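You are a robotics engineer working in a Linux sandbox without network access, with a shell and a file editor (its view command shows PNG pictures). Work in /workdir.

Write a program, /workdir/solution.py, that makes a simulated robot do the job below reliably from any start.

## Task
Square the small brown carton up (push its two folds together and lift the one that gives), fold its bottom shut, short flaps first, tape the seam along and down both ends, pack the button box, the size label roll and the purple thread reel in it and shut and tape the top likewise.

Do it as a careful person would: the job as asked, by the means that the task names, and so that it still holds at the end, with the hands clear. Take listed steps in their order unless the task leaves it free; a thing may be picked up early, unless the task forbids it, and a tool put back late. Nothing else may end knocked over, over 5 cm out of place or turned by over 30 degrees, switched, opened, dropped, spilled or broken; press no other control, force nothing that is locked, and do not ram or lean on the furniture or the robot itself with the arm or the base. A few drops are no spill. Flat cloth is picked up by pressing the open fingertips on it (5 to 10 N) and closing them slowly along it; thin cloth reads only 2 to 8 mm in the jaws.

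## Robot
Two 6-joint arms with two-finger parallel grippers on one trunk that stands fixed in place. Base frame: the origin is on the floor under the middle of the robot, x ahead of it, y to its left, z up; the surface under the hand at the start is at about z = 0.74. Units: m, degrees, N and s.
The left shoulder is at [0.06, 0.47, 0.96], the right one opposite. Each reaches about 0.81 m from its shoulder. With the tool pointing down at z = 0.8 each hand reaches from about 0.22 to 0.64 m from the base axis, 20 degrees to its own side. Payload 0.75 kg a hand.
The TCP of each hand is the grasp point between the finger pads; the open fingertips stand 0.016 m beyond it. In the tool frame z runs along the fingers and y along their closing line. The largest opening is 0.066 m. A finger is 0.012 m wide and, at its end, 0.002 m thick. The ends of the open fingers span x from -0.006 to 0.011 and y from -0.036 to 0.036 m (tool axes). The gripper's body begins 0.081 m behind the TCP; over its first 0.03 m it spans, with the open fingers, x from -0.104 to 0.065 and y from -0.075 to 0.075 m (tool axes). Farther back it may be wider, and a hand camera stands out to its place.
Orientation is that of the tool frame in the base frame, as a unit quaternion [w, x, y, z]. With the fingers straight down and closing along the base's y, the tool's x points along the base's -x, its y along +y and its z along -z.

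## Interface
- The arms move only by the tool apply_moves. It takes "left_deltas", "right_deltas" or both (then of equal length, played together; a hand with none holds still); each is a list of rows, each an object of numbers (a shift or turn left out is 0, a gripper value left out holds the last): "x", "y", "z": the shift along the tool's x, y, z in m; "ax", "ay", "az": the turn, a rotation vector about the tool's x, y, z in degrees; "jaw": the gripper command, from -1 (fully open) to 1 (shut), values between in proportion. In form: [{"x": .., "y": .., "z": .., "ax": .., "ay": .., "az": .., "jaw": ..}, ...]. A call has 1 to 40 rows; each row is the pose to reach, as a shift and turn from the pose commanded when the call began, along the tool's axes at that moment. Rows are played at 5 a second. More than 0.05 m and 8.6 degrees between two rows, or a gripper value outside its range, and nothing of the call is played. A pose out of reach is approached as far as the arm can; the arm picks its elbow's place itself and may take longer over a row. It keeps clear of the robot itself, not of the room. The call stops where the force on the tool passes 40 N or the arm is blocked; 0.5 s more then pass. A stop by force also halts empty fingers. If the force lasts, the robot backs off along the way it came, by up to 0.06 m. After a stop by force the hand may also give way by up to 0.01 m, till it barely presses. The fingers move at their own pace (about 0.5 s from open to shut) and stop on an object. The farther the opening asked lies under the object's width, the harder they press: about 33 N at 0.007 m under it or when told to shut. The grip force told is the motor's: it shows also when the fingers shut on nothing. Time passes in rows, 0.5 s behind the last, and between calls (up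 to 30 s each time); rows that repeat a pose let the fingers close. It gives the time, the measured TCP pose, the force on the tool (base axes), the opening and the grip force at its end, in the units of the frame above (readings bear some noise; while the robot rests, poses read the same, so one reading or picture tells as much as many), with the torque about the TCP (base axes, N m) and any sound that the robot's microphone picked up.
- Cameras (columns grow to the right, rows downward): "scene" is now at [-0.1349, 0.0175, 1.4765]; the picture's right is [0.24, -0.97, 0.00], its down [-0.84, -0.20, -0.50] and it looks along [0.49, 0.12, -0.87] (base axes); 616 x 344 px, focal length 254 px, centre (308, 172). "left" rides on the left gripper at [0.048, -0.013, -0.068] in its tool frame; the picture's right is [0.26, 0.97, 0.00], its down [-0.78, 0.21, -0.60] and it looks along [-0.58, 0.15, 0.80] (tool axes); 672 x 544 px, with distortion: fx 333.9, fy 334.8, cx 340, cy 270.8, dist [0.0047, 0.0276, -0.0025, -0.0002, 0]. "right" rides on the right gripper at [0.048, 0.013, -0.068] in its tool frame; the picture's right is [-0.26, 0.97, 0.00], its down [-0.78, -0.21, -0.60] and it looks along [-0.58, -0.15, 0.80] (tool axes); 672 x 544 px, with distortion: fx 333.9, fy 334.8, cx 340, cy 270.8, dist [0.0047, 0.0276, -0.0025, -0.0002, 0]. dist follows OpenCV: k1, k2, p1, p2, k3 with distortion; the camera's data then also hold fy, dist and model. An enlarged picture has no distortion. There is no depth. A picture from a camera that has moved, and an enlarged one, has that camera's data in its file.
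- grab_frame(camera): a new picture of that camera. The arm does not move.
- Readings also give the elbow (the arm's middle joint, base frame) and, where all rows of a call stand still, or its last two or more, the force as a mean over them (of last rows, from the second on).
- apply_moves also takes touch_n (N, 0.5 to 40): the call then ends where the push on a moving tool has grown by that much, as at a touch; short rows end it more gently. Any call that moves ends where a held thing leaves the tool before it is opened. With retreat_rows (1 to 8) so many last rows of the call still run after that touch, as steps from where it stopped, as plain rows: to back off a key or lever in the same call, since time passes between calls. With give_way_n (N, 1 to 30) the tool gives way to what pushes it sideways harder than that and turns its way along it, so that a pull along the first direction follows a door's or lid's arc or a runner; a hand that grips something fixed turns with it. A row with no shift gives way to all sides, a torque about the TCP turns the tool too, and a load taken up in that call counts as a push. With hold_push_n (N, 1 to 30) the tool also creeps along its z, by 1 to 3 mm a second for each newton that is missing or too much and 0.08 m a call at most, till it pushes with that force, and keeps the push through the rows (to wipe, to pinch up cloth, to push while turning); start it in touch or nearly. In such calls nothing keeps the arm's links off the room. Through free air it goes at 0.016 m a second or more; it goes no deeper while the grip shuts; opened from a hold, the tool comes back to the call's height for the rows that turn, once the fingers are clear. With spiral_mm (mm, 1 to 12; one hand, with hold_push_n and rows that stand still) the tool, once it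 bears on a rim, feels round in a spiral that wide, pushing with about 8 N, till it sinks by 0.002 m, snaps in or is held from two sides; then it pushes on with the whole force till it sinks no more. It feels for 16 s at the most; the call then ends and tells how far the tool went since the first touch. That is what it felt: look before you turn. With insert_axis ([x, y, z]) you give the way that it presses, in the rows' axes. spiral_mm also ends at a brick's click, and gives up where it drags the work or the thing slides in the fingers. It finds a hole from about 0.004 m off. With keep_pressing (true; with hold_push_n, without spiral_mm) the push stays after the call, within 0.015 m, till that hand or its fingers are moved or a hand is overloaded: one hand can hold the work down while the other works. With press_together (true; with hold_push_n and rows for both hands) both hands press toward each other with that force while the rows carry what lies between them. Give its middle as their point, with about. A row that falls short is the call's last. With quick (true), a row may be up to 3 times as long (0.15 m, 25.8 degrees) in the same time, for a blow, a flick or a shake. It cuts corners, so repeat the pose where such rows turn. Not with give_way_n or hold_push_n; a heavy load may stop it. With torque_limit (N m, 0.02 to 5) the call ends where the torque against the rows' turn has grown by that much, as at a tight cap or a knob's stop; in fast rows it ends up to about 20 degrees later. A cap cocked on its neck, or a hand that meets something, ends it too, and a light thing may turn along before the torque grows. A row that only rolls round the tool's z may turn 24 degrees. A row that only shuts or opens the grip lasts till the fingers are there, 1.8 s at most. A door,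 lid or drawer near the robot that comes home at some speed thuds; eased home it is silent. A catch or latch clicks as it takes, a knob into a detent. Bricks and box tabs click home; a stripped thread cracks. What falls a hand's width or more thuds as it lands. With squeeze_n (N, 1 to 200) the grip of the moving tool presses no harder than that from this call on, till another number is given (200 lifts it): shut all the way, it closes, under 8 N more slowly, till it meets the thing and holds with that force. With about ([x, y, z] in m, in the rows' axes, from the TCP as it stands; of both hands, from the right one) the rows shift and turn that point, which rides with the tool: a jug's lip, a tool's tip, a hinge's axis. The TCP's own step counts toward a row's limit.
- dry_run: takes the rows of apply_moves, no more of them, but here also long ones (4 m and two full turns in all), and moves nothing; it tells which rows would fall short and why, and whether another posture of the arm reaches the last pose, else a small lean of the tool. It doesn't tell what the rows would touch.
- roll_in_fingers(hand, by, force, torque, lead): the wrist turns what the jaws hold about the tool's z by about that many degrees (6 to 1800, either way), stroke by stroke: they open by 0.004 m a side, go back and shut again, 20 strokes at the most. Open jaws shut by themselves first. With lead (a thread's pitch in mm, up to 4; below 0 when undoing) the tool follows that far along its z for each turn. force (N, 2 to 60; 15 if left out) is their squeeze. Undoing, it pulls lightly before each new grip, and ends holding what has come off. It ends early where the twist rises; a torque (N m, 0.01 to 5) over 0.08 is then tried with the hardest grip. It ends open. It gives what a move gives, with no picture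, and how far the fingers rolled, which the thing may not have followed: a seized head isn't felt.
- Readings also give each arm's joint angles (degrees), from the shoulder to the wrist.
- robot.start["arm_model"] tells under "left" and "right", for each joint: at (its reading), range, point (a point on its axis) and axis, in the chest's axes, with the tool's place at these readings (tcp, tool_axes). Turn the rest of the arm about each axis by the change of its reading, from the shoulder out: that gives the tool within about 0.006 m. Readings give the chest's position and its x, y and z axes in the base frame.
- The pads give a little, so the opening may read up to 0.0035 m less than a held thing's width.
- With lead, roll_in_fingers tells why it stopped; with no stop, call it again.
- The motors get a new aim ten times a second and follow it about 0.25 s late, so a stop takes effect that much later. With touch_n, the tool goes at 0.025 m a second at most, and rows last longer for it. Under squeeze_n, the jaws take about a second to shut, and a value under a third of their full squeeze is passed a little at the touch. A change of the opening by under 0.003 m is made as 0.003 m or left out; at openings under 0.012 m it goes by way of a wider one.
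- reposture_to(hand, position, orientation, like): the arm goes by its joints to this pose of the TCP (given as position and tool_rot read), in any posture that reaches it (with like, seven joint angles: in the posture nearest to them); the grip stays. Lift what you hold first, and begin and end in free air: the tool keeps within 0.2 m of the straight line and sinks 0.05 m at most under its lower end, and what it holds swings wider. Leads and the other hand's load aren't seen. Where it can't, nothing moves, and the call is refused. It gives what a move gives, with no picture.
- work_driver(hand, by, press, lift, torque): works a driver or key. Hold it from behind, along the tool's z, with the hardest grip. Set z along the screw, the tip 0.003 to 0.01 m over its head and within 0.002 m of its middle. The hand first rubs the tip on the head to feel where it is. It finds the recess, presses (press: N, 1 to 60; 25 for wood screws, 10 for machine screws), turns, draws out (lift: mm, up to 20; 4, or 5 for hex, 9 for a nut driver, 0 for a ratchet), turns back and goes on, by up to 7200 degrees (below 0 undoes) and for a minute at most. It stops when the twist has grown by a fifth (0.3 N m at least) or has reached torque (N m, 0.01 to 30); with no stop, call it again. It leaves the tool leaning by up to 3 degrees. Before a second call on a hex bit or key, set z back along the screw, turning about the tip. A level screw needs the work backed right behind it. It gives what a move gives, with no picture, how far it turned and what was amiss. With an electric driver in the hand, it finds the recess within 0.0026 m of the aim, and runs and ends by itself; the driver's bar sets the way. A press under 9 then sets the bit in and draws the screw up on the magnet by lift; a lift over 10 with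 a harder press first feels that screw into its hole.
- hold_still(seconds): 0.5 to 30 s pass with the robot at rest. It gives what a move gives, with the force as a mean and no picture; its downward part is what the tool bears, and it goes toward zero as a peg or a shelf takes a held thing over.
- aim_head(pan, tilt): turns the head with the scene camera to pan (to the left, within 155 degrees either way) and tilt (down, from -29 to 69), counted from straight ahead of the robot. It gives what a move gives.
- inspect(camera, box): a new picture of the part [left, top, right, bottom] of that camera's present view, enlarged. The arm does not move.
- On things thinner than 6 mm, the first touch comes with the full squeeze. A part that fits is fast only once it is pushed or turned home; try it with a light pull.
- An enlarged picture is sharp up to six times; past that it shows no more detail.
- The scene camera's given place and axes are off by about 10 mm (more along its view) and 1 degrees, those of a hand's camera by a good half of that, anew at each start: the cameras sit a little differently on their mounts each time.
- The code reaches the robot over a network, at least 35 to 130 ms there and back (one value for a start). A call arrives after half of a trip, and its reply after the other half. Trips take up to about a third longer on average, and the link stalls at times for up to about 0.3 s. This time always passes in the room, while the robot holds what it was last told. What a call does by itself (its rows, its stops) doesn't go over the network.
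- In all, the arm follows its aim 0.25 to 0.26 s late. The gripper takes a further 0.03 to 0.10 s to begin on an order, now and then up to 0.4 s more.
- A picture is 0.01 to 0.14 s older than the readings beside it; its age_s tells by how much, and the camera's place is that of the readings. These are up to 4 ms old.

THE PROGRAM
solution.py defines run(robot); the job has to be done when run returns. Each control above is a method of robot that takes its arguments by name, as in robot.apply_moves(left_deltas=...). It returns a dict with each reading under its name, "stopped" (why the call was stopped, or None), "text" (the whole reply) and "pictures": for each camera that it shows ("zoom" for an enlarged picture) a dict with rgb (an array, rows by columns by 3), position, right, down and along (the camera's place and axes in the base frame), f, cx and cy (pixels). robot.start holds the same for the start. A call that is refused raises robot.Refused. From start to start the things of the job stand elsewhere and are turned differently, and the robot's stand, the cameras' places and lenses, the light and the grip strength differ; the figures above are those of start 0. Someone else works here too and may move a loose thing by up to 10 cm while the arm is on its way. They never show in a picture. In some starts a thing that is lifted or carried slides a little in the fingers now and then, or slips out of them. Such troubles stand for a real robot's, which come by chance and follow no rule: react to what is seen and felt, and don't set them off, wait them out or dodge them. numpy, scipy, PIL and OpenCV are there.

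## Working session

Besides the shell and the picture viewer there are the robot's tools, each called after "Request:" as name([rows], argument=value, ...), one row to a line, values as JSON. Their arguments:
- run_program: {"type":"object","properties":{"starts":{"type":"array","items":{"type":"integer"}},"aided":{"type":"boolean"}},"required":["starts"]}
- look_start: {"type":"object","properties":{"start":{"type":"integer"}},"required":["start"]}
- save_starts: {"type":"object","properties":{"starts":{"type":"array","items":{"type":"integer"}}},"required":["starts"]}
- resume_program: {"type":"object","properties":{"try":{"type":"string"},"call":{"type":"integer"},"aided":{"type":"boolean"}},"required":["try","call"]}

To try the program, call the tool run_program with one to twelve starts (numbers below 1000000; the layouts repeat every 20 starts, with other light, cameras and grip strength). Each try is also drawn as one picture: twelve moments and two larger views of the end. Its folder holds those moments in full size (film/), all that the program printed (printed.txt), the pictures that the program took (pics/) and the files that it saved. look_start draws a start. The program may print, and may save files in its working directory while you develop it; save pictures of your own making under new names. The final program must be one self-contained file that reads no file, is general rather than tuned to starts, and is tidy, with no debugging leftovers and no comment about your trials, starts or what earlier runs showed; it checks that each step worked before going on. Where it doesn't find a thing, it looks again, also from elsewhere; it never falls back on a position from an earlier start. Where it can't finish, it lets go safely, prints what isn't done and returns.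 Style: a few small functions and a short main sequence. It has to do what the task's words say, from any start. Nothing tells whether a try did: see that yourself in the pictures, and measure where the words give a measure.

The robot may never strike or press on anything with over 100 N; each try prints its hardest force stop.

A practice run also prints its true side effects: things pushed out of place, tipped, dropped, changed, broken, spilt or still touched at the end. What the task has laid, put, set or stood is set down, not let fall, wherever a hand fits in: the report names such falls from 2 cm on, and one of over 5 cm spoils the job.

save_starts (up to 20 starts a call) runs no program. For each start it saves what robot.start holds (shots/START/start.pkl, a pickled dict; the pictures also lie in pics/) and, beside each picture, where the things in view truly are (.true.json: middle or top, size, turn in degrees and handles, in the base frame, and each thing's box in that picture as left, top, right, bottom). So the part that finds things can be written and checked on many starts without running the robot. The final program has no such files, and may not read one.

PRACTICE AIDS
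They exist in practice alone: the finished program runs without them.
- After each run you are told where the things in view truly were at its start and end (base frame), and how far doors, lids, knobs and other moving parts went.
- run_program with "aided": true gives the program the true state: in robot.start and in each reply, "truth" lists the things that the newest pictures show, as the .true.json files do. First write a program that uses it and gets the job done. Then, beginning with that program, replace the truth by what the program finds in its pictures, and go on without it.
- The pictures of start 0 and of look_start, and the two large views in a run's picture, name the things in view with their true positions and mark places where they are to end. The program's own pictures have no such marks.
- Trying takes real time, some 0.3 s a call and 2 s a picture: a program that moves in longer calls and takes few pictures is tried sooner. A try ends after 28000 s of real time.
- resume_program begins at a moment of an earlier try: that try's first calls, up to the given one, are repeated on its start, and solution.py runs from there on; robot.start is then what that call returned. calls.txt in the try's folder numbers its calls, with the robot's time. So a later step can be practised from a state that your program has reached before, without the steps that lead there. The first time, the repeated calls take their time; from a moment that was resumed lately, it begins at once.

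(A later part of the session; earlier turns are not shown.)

```bash
cd /workdir && cat src/f_goods.py src/z_main.py && cat src/c_cal.py
```

```text
# ---------------------------------------------------------------- handling the goods

CARRY_HEIGHT = 0.975


def grasp(thing, yaw, pitch):
    """The hand's pose on a thing's top; a long thing is taken nearer to its far end."""
    length, width, height = thing.size
    return thing.point(up=height - 0.016) + 0.4 * (length - width) * heading(yaw), aim(yaw, pitch)


def grasp_yaws(thing):
    return thing.yaw + np.arange(0, 360, 20 if thing.round else 180)


def ease(rig, arm, thing, yaw, pitch):
    """The least room, in mm or degrees, that a grasp leaves to the arm's limits and to the things around."""
    p, R = grasp(thing, yaw, pitch)
    hand, others = p + HAND_HULL @ R.T, [other for other in rig.goods if other.name != thing.name]
    if isinstance(rig.carton, Box):
        others.append(Thing('', (LENGTH + 0.01, WIDTH + 0.01, HEIGHT + FLAP), [], None, rig.carton.middle, rig.carton.yaw))
    leaflet = (rig.back + 0.55 * (hand[:, 2] - TABLE) - hand[:, 0])[hand[:, 2] > 0.83].min()
    return min(arm.margin([(p, R)]) + 3, 1000 * min(leaflet, arm.deck_room(p, R), *(other.gap(hand) for other in others)))


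def packing_grasp(rig, thing, yaws):
    """The right hand's best grasp that is steep enough to stand the thing in the carton: (ease, yaw, pitch)."""
    return max((min(12, ease(rig, rig.right, thing, yaw, pitch)) - abs(pitch - 80) / 4, yaw, pitch)
               for yaw in yaws for pitch in (88, 80, 72, 64))


def pick_up(rig, arm, thing, yaw, pitch):
    p, R = grasp(thing, yaw, pitch)
    rig.travel({arm: (at_height(p, CARRY_HEIGHT), R, OPEN)})
    arm.move(p + 0.06 * Z, R)
    rig.settle(arm)
    if has_moved(rig, thing) or not arm.move(p, step=0.008):
        raise Dropped(f'{thing.name} is not where it was')
    arm.take(thing.size[1] - 0.008)
    arm.move(p + 0.05 * Z, step=0.015)


def set_down(rig, arm, thing, above, pose):
    """Lowers the held thing from a point above its place, till it is there or stands on something, and lets go."""
    p, R = pose
    arm.move(above, R)
    rig.settle(arm)
    arm.move(p + 0.06 * Z, step=0.008)
    for _ in range(3):
        if arm.move(p, step=0.005, touch_n=15):
            break
    arm.grip(thing.size[1] + 0.01)
    arm.follow([(p + 0.06 * Z, R), (above,)], step=0.01)


def free_places(rig, thing, keep_clear):
    """The thing at each place of bare table that is clear of some points."""
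    view = rig.look(np.array([0.42, 0.06, TABLE]), 0.38)
    bare = view.table | (view.outline(placed([1.1 * solid for solid, _, _ in thing.parts], *thing.middle[:2], thing.yaw)) > 0)
    foot = np.vstack([cylinder(0.6 * thing.size[0], (0,)), cylinder(0.02, (0,), -0.035)])
    places = [replace(thing, middle=middle, yaw=60) for middle in cuboid(np.arange(0.29, 0.6, 0.015), np.arange(-0.05, 0.22, 0.015), (TABLE,))]
    return [place for place in places if place.gap(keep_clear) > 0.012 and bare[view.outline([place.middle + foot]) > 0].mean() > 0.97]


def ways_aside(rig, thing, keep_clear):
    """The ways to move a thing to a free place, each with its merit: it is easy, and the right hand can take it from there."""
    places = [(packing_grasp(rig, place, [place.yaw])[0], place) for place in free_places(rig, thing, keep_clear)]
    for arm, pitch in product((rig.left, rig.right), (80, 70, 60, 50)):
        first, yaw = max((ease(rig, arm, thing, yaw, pitch), yaw) for yaw in grasp_yaws(thing))
        for later, place in sorted(places, key=lambda pair: -pair[0])[:8]:
            second, last_yaw = max((ease(rig, arm, place, yaw, pitch), yaw) for yaw in grasp_yaws(place))
            yield min(first, second, later + 3, 10) + later / 4 + pitch / 10, arm, thing, yaw, pitch, place, last_yaw


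def set_aside(rig, things, keep_clear):
    """Moves the handiest of some things to a free place, if there is one."""
    ways = [way for thing in things for way in ways_aside(rig, thing, keep_clear)]
    if ways:
        _, arm, thing, yaw, pitch, place, last_yaw = max(ways, key=lambda way: way[0])
        p, R = grasp(place, last_yaw, pitch)
        height = CARRY_HEIGHT if arm is rig.right and isinstance(rig.carton, Box) else p[2] + 0.085
        with rig.attempt():
            pick_up(rig, arm, thing, yaw, pitch)
            arm.move(at_height(arm.p, height), step=0.02)
            rig.travel({arm: (at_height(p, height), R)})
            set_down(rig, arm, thing, p + 0.08 * Z, (p - 0.002 * Z, R))
            thing.middle, thing.yaw = place.middle, place.yaw
        locate(rig, thing)


def make_room(rig):
    """Moves the goods off the places that the carton and the left hand are going to need."""
    flat, spot = flat_place(rig, see_flat(rig)), work_spot(rig)
    p, R = pin(flat, 0.007)
    needed = np.vstack([p + HAND_HULL @ R.T, *(cylinder(radius, (TABLE,), *spot[:2]) for radius in (0.05, 0.09, 0.122)),
                        *(flat.point(along, across) for along, across in product((0.025, 0.055), np.linspace(-EDGE, EDGE, 13)))])
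    for _ in range(5):
        set_aside(rig, [thing for thing in rig.goods if thing.gap(needed) < 0.004], needed)
    rig.spot = work_spot(rig)


def packing_poses(box, thing, yaw, pitch):
    """The hand's poses that stand the held thing in its slot, leaning so that the hand fits between the flaps."""
    (along, across), (p, R) = thing.slot, grasp(thing, yaw, pitch)
    length, width, height = thing.size
    body = cylinder(width / 2, (0, height)) if thing.round else cuboid((-length / 2, length / 2), (-width / 2, width / 2), (0, height))
    body = (placed([body], *thing.middle[:2], thing.yaw)[0] - p) @ R
    for slack in (0, 8, -8):
        R = rot(box.axes[1], -np.degrees(6.2 * along)) @ aim(box.yaw + np.copysign(90, across) + slack, 79)
        yield at_height(box.point(along, across) - R @ body.mean(0), TABLE + 2 * BOARD + 0.001 - (body @ R[2]).min()), R


def put_in(rig, thing, yaw, pitch):
    """Stands the held thing on the carton's floor."""
    def best_pose(box):
        return max(packing_poses(box, thing, yaw, pitch), key=lambda pose: min(5, arm.margin([pose])))

    arm = rig.right
    arm.move(at_height(arm.p, CARRY_HEIGHT), step=0.02)
    rig.travel({arm: (at_height(rig.carton.middle, CARRY_HEIGHT), best_pose(rig.carton)[1])})
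    box = see_box(rig)
    p, R = best_pose(box)
    above = p + (HEIGHT + FLAP + 0.015) * Z - np.copysign(0.014, thing.slot[1]) * box.axes[1]
    set_down(rig, arm, thing, above, (p, R))


def pack(rig):
    """Puts the goods in with the right hand, the handiest first; what it cannot get at is first brought nearer."""
    set_in_place(rig)
    least_ease = 2
    for _ in range(12):
        see_box(rig)
        for thing in rig.goods:
            locate(rig, thing)
        (room, yaw, pitch), thing = max(((packing_grasp(rig, t, grasp_yaws(t)), t) for t in rig.goods), key=lambda pair: pair[0])
        if room < least_ease:
            set_aside(rig, rig.goods, cylinder(0.1, (TABLE,), *rig.carton.middle[:2]))
            least_ease -= 3
            continue
        with rig.attempt():
            pick_up(rig, rig.right, thing, yaw, pitch)
            put_in(rig, thing, yaw, pitch)
            rig.goods.remove(thing)
            least_ease = 2
        if not rig.goods:
            return
    raise Failed(' and '.join(thing.name for thing in rig.goods) + ' could not be put in')


# ---------------------------------------------------------------- the job

def shutting(end):
    return [(f'fold the short {end} flaps', fold_short_flaps), (f'fold the long {end} flaps', fold_long_flaps), (f'tape the {end}', tape)]


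STEPS = [('find the carton', survey), ('calibrate the camera', calibrate), ('find the gun and the goods', find_everything),
         ('make room', make_room), ('open the carton', open_and_stand), ('square it up', square_up), *shutting('bottom'),
         ('turn the carton over', turn_over), ('pack the goods', pack), *shutting('top')]


def let_go(rig):
    """Lowers whatever is still carried till it stands, opens the hands and takes them away."""
    for arm in (rig.right, rig.left):
        with suppress(Failed, rig.robot.Refused):
            if arm.carrying:
                arm.move(at_height(arm.p, TABLE + 0.01), step=0.005, touch_n=15)
            arm.grip(OPEN)
            rig.park(arm)


def run(robot):
    rig = Rig(robot)
    for done, (_, step) in enumerate(STEPS):
        try:
            step(rig)
        except (Failed, robot.Refused) as trouble:
            print(f'Stopped, as {trouble}. Not done:', '; '.join(name for name, _ in STEPS[done:]))
            let_go(rig)
            return
    print('The carton is packed and taped.')

# ---------------------------------------------------------------- calibration

# fingertip position, yaw and pitch of the left hand, then of the right one
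CALIBRATION_POSES = [((0.35, 0.08, 0.89), -90, 12, (0.33, -0.31, 0.89), 90, 12),
                     ((0.39, -0.03, 0.89), -90, 25, (0.37, -0.32, 0.88), 62, 25),
                     ((0.33, -0.05, 0.84), -90, 45, (0.43, -0.18, 0.84), 90, 40),
                     ((0.40, 0.00, 0.84), -120, 55, (0.30, -0.15, 0.83), 120, 55),
                     ((0.42, 0.07, 0.85), -120, 60, (0.39, -0.14, 0.83), 145, 55),
                     ((0.27, 0.07, 0.90), -120, 55, (0.37, -0.31, 0.90), 150, 70),
                     ((0.27, 0.06, 0.94), -150, 12, (0.26, -0.24, 0.97), 150, 55),
                     ((0.43, 0.22, 0.86), -70, 50, (0.47, -0.43, 0.87), 60, 50),
                     ((0.38, 0.34, 0.88), -80, 55, (0.42, -0.58, 0.86), 65, 55)]
CAMERA_SPREAD = [0.013, 0.01, 0.013, 0.018, 0.018, 0.018]
JOINT_SPREAD = [1.5, 0.8, 1.0, 4.0, 1.5]
PANS = (-15, -35, 10)


def survey(rig):
    """Parks the arms, balances the colours and finds the flat carton, turning the head if need be."""
    rig.park(rig.left, rig.right)
    for pan in PANS:
        view = rig.overview(pan)
        for points in view.blobs(view.colour(20, 44, 0.28) & (view.val > 0.3), 0.03, TABLE)[:3]:
            columns, rows = np.round(view.project(points)).astype(int).T
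            rig.colour_gain = CARD_COLOUR / np.median(view.rgb[rows, columns], axis=0)
            rig.carton = find_flat(View(view.picture, rig.camera_error, rig.colour_gain))
            if rig.carton:
                return
        rig.colour_gain = np.ones(3)
    raise Failed('the carton was not found')


def fold_pixels(view, flat):
    """The pixels of the flat carton's two folds; their true distance tells how far off the camera is."""
    solids, votes = lying_carton(), view.votes(view.card & ~view.tape)
    x, y, yaw, stretch, _ = climb(lambda k: view.support(placed([s * [k[3], k[4], 1] for s in solids], *k[:3]), votes),
                                  [*flat.fold[:2], flat.yaw, 1, 1], [0.004, 0.004, 1, 0.012, 0.012])
    return view.project(np.array([x, y, TABLE + 0.007]) + np.outer([0, stretch * (LENGTH + WIDTH)], heading(yaw)))


def fit_calibration(rig, shots, within, ruler):
    """Fits the camera's error and the joint offsets to the fingertips that lie near where they are expected."""
    def apply(k):
        rig.camera_error, rig.left.offsets[:5], rig.right.offsets[:5] = k[:6], k[6:11], k[11:]
        for view in [ruler[0]] + [shot[0] for shot in shots]:
            view.place(rig.camera_error)

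    def misses(k):
        apply(k * spread)
        tips = [(view.project(arm.forward(q + arm.error(q))[0]) - pixel) / view.f / 0.0015 for view, arm, q, pixel in seen]
        length = norm(np.diff(ruler[0].ground(ruler[1], TABLE + 0.007), axis=0))
        return np.concatenate([*tips, [(length - LENGTH - WIDTH) / 0.0015]])

    def softened(k):
        miss = misses(k)
        return np.concatenate([np.sign(miss) * np.sqrt(4 * np.log1p(miss ** 2 / 4)), k])

    spread = np.array(CAMERA_SPREAD + 2 * JOINT_SPREAD)
    seen = [(view, arm, q, find_fingertip(view, *arm.forward(q + arm.error(q)), within)) for view, arm, q in shots]
    seen = [shot for shot in seen if shot[3] is not None]
    rough = least_squares(lambda k: np.concatenate([misses(k) / 3, k]), np.zeros(16), loss='soft_l1').x
    miss = misses(least_squares(softened, rough).x)[:-1].reshape(-1, 2)
    return [arm for (_, arm, _, _), m in zip(seen, miss) if norm(m) < 3]


def calibrate(rig):
    """Shows the fingertips to the camera in several postures, so that hands and pictures agree."""
    view = rig.look(rig.carton.point(0.16), 0.28)
    ruler, shots = (view, fold_pixels(view, fit_flat(view, rig.carton))), []
    for nudge in (0 * Y, 0.03 * X - 0.04 * Y):
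        for poses in CALIBRATION_POSES:
            goals = {arm: (nudge + p, aim(yaw, pitch), SHUT) for arm, (p, yaw, pitch) in ((rig.left, poses[:3]), (rig.right, poses[3:]))}
            rig.travel(goals)
            shots += [(rig.look(arm.p, 0.24), arm, arm.read_joints()) for arm in goals]
        rig.park(rig.left, rig.right, clear=0)
        fit_calibration(rig, shots, 0.06, ruler)
        agreed = fit_calibration(rig, shots, 0.012, ruler)
        if min(agreed.count(rig.left), agreed.count(rig.right)) >= 6:
            return
    raise Failed('the camera does not show the fingertips')


def locate(rig, thing):
    """Finds a thing where it was last seen, or else anywhere on the table, turning the head if need be."""
    if thing.middle is not None and find_thing(rig.look(thing.middle, 0.3), thing):
        return
    for pan in PANS:
        if find_thing(rig.overview(pan), thing):
            find_thing(rig.look(thing.middle, 0.3), thing)
            rig.turn_head(PANS[0])
            return
    raise Failed(f'{thing.name} was not found')


def has_moved(rig, thing):
    """A last look at a thing, past the hand that is about to take it."""
    seen = replace(thing)
    find_thing(rig.look(thing.middle, 0.3), seen)
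    return norm(seen.middle - thing.middle) > 0.012


def see_flat(rig):
    """The flat carton as it lies now."""
    flat = find_flat(rig.look(rig.carton.point(0.16), 0.3)) or find_flat(rig.overview(PANS[0]))
    if not flat:
        raise Failed('the carton was lost from sight')
    rig.carton = flat
    return flat


def see_lifted(rig, flat):
    """The lying carton, which may be opened or tilted."""
    view = rig.look(flat.point(0.16, 0, 0.05), 0.3)
    votes = view.votes(view.card & ~view.tape)
    fits = [fit_flat(view, replace(flat, opening=opening, tilt=tilt), lifted=True) for opening, tilt in ((48, 0), (22, 0), (2, 15))]
    return max(fits, key=lambda fit: view.support(fit.solids(), votes))


def see_box(rig, free=None):
    """The standing carton as it is now; it is sought farther round if it is not where it was."""
    for reach, half_width in ((0.03, 0.36), (0.12, 0.5)):
        old, view = rig.carton, rig.look(rig.carton.point(0, 0, -0.03), half_width)
        view.hide(rig.right.where() + cuboid(*[(-0.04, 0.04)] * 3))
        votes, shifts = box_votes(view), np.arange(-reach, reach + 0.01, 0.03)

        def support(box):
            return view.support(box.solids(), votes)

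        guesses = [max((replace(old, middle=old.middle + [x, y, 0], yaw=old.yaw + turn) for x, y in product(shifts, shifts)), key=support)
                   for turn in (0, -15, 15, -35, 35)]
        box = max((fit_box(view, votes, guess, free) for guess in guesses), key=support)
        if view.share(box.solids(), view.card) > 0.85:
            rig.carton = box
            return box
    raise Failed('the carton was lost from sight')


def find_everything(rig):
    view = rig.overview(PANS[0])
    rig.back = leaflet_front(view) or see_flat(rig).fold[0] + 0.15
    rig.gun, rig.goods = tape_gun(), [button_box(), reel(), label_roll()]
    for thing in [rig.gun] + rig.goods:
        find_thing(view, thing)
        locate(rig, thing)
```

```bash
cd /workdir && cat src/b_see.py
```

```text
# ---------------------------------------------------------------- seeing

CARD_COLOUR = np.array([180.0, 143.0, 98.0])


class View:
    """A picture with its camera put right and its colours balanced on the carton's brown."""

    def __init__(self, picture, camera_error, colour_gain):
        self.picture = picture
        self.f, self.middle = picture['f'], np.array([picture['cx'], picture['cy']]) - 0.5
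        self.place(camera_error)
        self.rgb = cv2.GaussianBlur(np.asarray(picture['rgb'], np.float32), (0, 0), 1.0) * np.float32(colour_gain)
        self.hue, self.sat, self.val = cv2.split(cv2.cvtColor(self.rgb / 255, cv2.COLOR_RGB2HSV))
        self.tape = self.colour(15, 36, 0.62) & (self.val > 0.25)
        self.card = self.colour(18, 42, 0.33) & (self.val > 0.12)
        self.white = (self.sat < 0.3) & (self.val > 0.5) & (self.rgb[..., 0] > 0.95 * self.rgb[..., 2])
        amber = self.colour(34, 62, 0.4) & (self.val > 0.4)
        self.masks = {'tape': self.tape, 'white': self.white, 'amber': amber, 'red': self.colour(-20, 13, 0.5),
                      'pale': self.white | self.colour(34, 70, 0.2), 'blue': self.colour(200, 240, 0.4),
                      'purple': self.colour(255, 325, 0.3)}
        self.table = self.colour(180, 240, 0.07) & (self.sat < 0.38) & (self.val > 0.2)
        self.robot = ~self.card & ((self.val < 0.14) | (self.val < 0.28) & (self.sat < 0.45) | (self.val < 0.42) & (self.sat < 0.12))

    def place(self, camera_error):
        self.origin = np.array(self.picture['position']) + camera_error[:3]
        self.axes = Rotation.from_rotvec(camera_error[3:]).apply([self.picture[k] for k in ('right', 'down', 'along')])

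    def colour(self, low_hue, high_hue, least_saturation):
        return ((self.hue - low_hue) % 360 < high_hue - low_hue) & (self.sat > least_saturation)

    def project(self, points):
        local = (points - self.origin) @ self.axes.T
        return self.middle + self.f * local[..., :2] / local[..., 2:]

    def ground(self, pixels, z):
        """The points at a height that these pixels show."""
        rays = (np.asarray(pixels) - self.middle) / self.f @ self.axes[:2] + self.axes[2]
        return self.origin + rays * (z - self.origin[2]) / rays[..., 2:]

    def outline(self, solids):
        """The mask of the pixels that some convex solids, given by their corners, cover."""
        mask = np.zeros(self.val.shape, np.uint8)
        for corners in solids:
            cv2.fillConvexPoly(mask, cv2.convexHull((16 * self.project(corners)).astype(np.int32)), 1, cv2.LINE_8, 4)
        return mask

    def hide(self, solid):
        """Counts what lies within a solid's outline as part of the robot."""
        hidden = self.outline([solid]) > 0
        self.robot, self.white = self.robot | hidden, self.white & ~hidden

    def votes(self, mask):
        """1 for a pixel of the mask, 0 where the robot may hide it, else -1."""
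        return np.where(mask, 1, np.where(self.robot, 0, -1)).astype(np.float32)

    def support(self, solids, votes):
        mask = self.outline(solids)
        return cv2.mean(votes, mask)[0] * cv2.countNonZero(mask)

    def share(self, solids, mask):
        """The part of the solids' outline that the mask fills, of all that the robot does not hide."""
        shown = (self.outline(solids) > 0) & (mask | ~self.robot)
        return float((mask & shown).sum() / max(1, shown.sum()))

    def blobs(self, mask, least_area, z):
        """The patches of a mask that are no smaller than an area in m2, as points at a height, the largest first."""
        count, labels, stats, _ = cv2.connectedComponentsWithStats(cv2.medianBlur(mask.astype(np.uint8), 3))
        areas = stats[:, cv2.CC_STAT_AREA] * ((self.origin[2] - z) / self.axes[2, 2] / self.f) ** 2
        return [self.ground(np.argwhere(labels == k)[:, ::-1], z) for k in np.argsort(-areas) if k and areas[k] > least_area]


def climb(score, start, steps, rounds=5):
    """The parameters of the nearest peak of a score, by a pattern search with shrinking steps."""
    x, steps = np.array(start, float), np.array(steps, float)
    best = score(x)
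    for _ in range(rounds):
        for _ in range(25):
            before = x
            for change in (*np.diag(steps), *np.diag(-steps), None):
                trial = 2 * x - before if change is None else x + change
                value = score(trial)
                if value > best:
                    x, best = trial, value
            if x is before:
                break
        steps /= 2
    return x


def slide(score, start, steps):
    """Like climb, for a score whose peak is a slanting ridge."""
    x = np.zeros(len(start))
    for size in (1, 0.5, -0.3):
        simplex = x + size * np.vstack([0 * x, np.eye(len(x))])
        x = minimize(lambda k: -score(start + k * steps), x, method='Nelder-Mead',
                     options={'initial_simplex': simplex, 'xatol': 0.03, 'fatol': np.inf}).x
    return start + x * steps


def placed(solids, x, y, yaw=0.0):
    turn = rot(Z, yaw).T
    return [corners @ turn + [x, y, TABLE] for corners in solids]


def long_axis(points):
    """The yaw of the longer side of the least rectangle round some points."""
    _, (a, b), angle = cv2.minAreaRect(np.float32(points[:, :2] * 1000))
    return angle if a > b else angle + 90

# the carton, hinge to hinge
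LENGTH, WIDTH, HEIGHT, FLAP, BOARD = 0.19, 0.129, 0.096, 0.066, 0.0035
EDGE = HEIGHT / 2 + FLAP
RIM_ON_FLAPS, RIM_ON_BOTTOM = TABLE + FLAP + HEIGHT, TABLE + BOARD + HEIGHT
# the walls spring back till the short flaps stop them
WALL_ANGLE = {RIM_ON_FLAPS: 87.5, RIM_ON_BOTTOM: 92.5}


def lying_carton(opening=2.0, tilt=0.0):
    """The carton's boards as it lies: x from its left fold, opened by an angle and tilted about that fold."""
    front, side = (size * np.array([cos(a), 0, sin(a)]) for size, a in ((LENGTH, tilt), (WIDTH, tilt + opening)))
    solids = []
    for start, along, upper in ((0 * X, front, -1), (front, side, -1), (0 * X, side, 1), (side, front, 1)):
        axes = np.array([unit(along), Y, upper * np.cross(unit(along), Y)])
        reach = EDGE if along is front else EDGE - 0.004
        for inset, half in ((0, HEIGHT / 2), (0.003, reach)):
            solids.append(start + BOARD * Z + cuboid((inset, norm(along) - inset), (-half, half), (0, BOARD)) @ axes)
    return solids


@dataclass
class Flat:
    """The lying carton: the middle of its left fold, the yaw toward its right fold, and how far it is opened and tilted."""
    fold: np.ndarray
    yaw: float
    opening: float = 2.0
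    tilt: float = 0.0

    @property
    def axes(self):
        return heading(self.yaw), heading(self.yaw + 90)

    def point(self, along, across=0.0, up=0.0):
        return self.fold + rot(Z, self.yaw) @ [along, across, up]

    def solids(self):
        return placed(lying_carton(self.opening, self.tilt), *self.fold[:2], self.yaw)


def fit_flat(view, guess, lifted=False):
    def model(k):
        return Flat(at_height(k, TABLE), *k[2:])

    votes = view.votes(view.card & ~view.tape)
    start, steps = [*guess.fold[:2], guess.yaw, guess.opening, guess.tilt], [0.008, 0.008, 2, 4, 2]
    size = 5 if lifted else 3
    return model(climb(lambda k: view.support(model(k).solids(), votes), start[:size], steps[:size]))


def find_flat(view):
    """The flat carton in a picture, or None."""
    for points in view.blobs(view.card & ~view.tape, 0.02, TABLE + 0.008):
        yaw = wrap(long_axis(points) + 90, 180) - 90
        flat = fit_flat(view, Flat(points.mean(0) - (LENGTH + WIDTH) / 2 * heading(yaw), yaw))
        if view.share(flat.solids(), view.card) > 0.9:
            return flat
    return None


@dataclass
class Box:
    """The standing carton: its middle on the table, the yaw of its seam, the angle between its walls,
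    the height of its rim, and how far its upper flaps are folded in (the right or near one first)."""
    middle: np.ndarray
    yaw: float
    angle: float = 90.0
    rim: float = RIM_ON_FLAPS
    long_flaps: tuple = (0.0, 0.0)
    short_flaps: tuple = (0.0, 0.0)

    @property
    def axes(self):
        return heading(self.yaw), heading(self.yaw + 90)

    def point(self, along, across=0.0, above_rim=0.0):
        return at_height(self.middle, self.rim) + rot(Z, self.yaw) @ [along, across, above_rim]

    def with_flap(self, kind, side, fold):
        return replace(self, **{kind: tuple(fold if k == side else old for k, old in zip((-1, 1), getattr(self, kind)))})

    def corner(self, along, across, outset=BOARD / 2):
        """The top corner on the side that two signs give."""
        return self.point(along * LENGTH / 2, across * (BOARD / 2 + outset)) + across * WIDTH / 2 * heading(self.yaw + self.angle) \
            + along * outset * heading(self.yaw + self.angle - 90)

    def wall(self, along, across):
        """The middle of the flap hinge on the side that one sign gives, and the direction into the carton there."""
        if along:
            return self.point(along * LENGTH / 2, 0, -0.004), -along * heading(self.yaw + self.angle - 90)
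        return self.point(0, across * BOARD / 2) + across * WIDTH / 2 * heading(self.yaw + self.angle), -across * self.axes[1]

    def solids(self):
        corners = [self.corner(*signs, 0) for signs in product((-1, 1), repeat=2)]
        solids = [np.array(corners + [at_height(c, TABLE) for c in corners])]
        for side, long, short in zip((-1, 1), self.long_flaps, self.short_flaps):
            for ends, inward, fold, drop in (([self.corner(k, side, 0) for k in (-1, 1)], self.yaw + 90, long, 0),
                                             ([self.corner(side, k, 0) for k in (-1, 1)], self.yaw + self.angle - 90, short, 0.004)):
                hinge = np.array(ends) + 0.004 * unit(ends[1] - ends[0]) * [[1], [-1]] - drop * Z
                solids.append(np.vstack([hinge, hinge + FLAP * (cos(fold) * Z - sin(fold) * side * heading(inward))]))
        return solids


def box_votes(view):
    """Votes for the standing carton; they count little next to white, for the leaflet's pictures are of the same brown."""
    near_white = cv2.distanceTransform(np.uint8(~view.white), cv2.DIST_L2, 3) < 0.025 * view.f
    return view.votes(view.card) * np.where(near_white & view.card, 0.3, 1).astype(np.float32) - view.white


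def fit_box(view, votes, guess, free=None):
    """Fits the carton's place and yaw and, if named as free, its 'angle' or its 'long_flaps'."""
    def model(k):
        more = {'angle': k[-1], 'long_flaps': tuple(k[3:])}
        return replace(guess, middle=at_height(k, TABLE), yaw=k[2], **({free: more[free]} if free else {}))

    start = np.hstack([guess.middle[:2], guess.yaw, getattr(guess, free) if free else []])
    return model(slide(lambda k: view.support(model(k).solids(), votes), start, np.array([0.012, 0.012, 5, 8, 8])[:len(start)]))


FINGERS = np.vstack([cuboid((-0.004, 0.004), (-0.001, 0.001), (0,)), cuboid((-0.021, 0.021), (-0.014, 0.014), (-0.04,))])


def find_fingertip(view, p, R, within):
    """The pixel of the shut fingertips that are expected at a pose, or None."""
    scale = view.f / ((p - view.origin) @ view.axes[2])
    size, pad = int(0.022 * scale), int(within * scale)
    expected = view.project(p)
    x, y = np.round(expected).astype(int)
    if not (size <= x < view.val.shape[1] - size and size <= y < view.val.shape[0] - size):
        return None
    wedge = view.outline([p + FINGERS @ R.T])[y - size:y + size + 1, x - size:x + size + 1] > 0
    disc = np.hypot(*np.mgrid[-size:size + 1, -size:size + 1]) <= size
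    template = np.float32(disc * np.where(wedge, 1, -1) / disc.sum())
    dark = np.pad(np.float32(2 * np.clip((0.42 - view.val) / 0.16, 0, 1) * (view.sat < 0.45) - 1), pad)
    match = cv2.matchTemplate(dark[y - size:y + size + 2 * pad + 1, x - size:x + size + 2 * pad + 1], template, cv2.TM_CCORR)
    _, best, _, place = cv2.minMaxLoc(match)
    return expected + place - pad if best > 0.75 else None


@dataclass
class Thing:
    """A loose thing: its size, its parts (each with its colour and the colour that it covers),
    its place on the carton's floor, and where it was last seen."""
    name: str
    size: tuple
    parts: list
    slot: tuple = None
    middle: np.ndarray = None
    yaw: float = 0.0

    @property
    def round(self):
        return self.size[0] == self.size[1]

    def point(self, along=0.0, across=0.0, up=0.0):
        return self.middle + rot(Z, self.yaw) @ [along, across, up]

    def gap(self, points):
        """How near some points come to it."""
        x, y, z = np.abs((points - self.middle) @ rot(Z, self.yaw)).T
        beside = np.hypot(x, y) - self.size[0] / 2 if self.round else np.maximum(x - self.size[0] / 2, y - self.size[1] / 2)
        return np.maximum(beside, z - self.size[2]).min()


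def reel():
    parts = [(cylinder(0.0205, (0.004, 0.056)), 'purple', None), (cylinder(0.022, (0.055, 0.058)), 'pale', 'purple')]
    return Thing('the thread reel', (0.044, 0.044, 0.058), parts, (0.017, -0.031))


def label_roll():
    parts = [(cylinder(0.0115, (0.03,)), 'amber', 'white'), (cylinder(0.025, (0, 0.03)), 'white', None)]
    return Thing('the label roll', (0.05, 0.05, 0.03), parts, (0.034, 0.031))


def button_box():
    parts = [(cuboid((-0.0375, 0.0375), (-0.024, 0.024), (0, 0.032)), 'blue', None),
             (cuboid((-0.031, 0.031), (-0.018, 0.018), (0.032,)), 'white', 'blue')]
    return Thing('the button box', (0.075, 0.048, 0.032), parts, (-0.036, 0.02))


def tape_gun():
    parts = [(cuboid((-0.06, 0.067), (-0.009, 0.009), (0.013, 0.045)), 'red', None),
             (cylinder(0.0505, (0.004, 0.054), 0.128, 0.0275), 'tape', None),
             (cylinder(0.036, (0.053,), 0.128, 0.0275), 'red', 'tape')]
    return Thing('the tape gun', (0.12, 0.022, 0.047), parts)


def find_thing(view, thing):
    """Notes where a picture shows the thing best; tells whether it shows it at all."""
    def score(k):
        return sum(view.support(placed([solid], *k), vote) for (solid, _, _), vote in zip(thing.parts, votes))

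    def agreement(k):
        masks = [view.outline(placed([solid], *k)) > 0 for solid, _, _ in thing.parts]
        covered = sum((mask for mask, part in zip(masks, thing.parts) if part[2]), 0 * masks[0]) > 0
        shown = [mask if under else mask & ~covered for mask, (_, _, under) in zip(masks, thing.parts)]
        return min((mask & view.masks[part[1]]).sum() / max(1, mask.sum()) for mask, part in zip(shown, thing.parts))

    votes = [view.votes(view.masks[colour]) - (view.votes(view.masks[under]) if under else 0) for _, colour, under in thing.parts]
    first, colour, _ = thing.parts[0]
    fits = [climb(score, [*points.mean(0)[:2], wrap(long_axis(points), 180) + turn], [0.005, 0.005, 4])
            for points in view.blobs(view.masks[colour], 1.2e-4, TABLE + first[:, 2].mean())[:12] for turn in (0, 180)]
    best = max(fits, key=agreement, default=None)
    if best is None or agreement(best) < 0.45:
        return False
    thing.middle, thing.yaw = at_height(best, TABLE), best[2]
    return True


def leaflet_front(view):
    """The x of the foot of the leaflet that stands behind the work."""
    for points in view.blobs(view.white, 0.01, TABLE)[:1]:
        bands = np.round(points[:, 1] / 0.02)
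        return float(np.percentile([points[bands == k, 0].min() for k in np.unique(bands)], 25))
    return None
```

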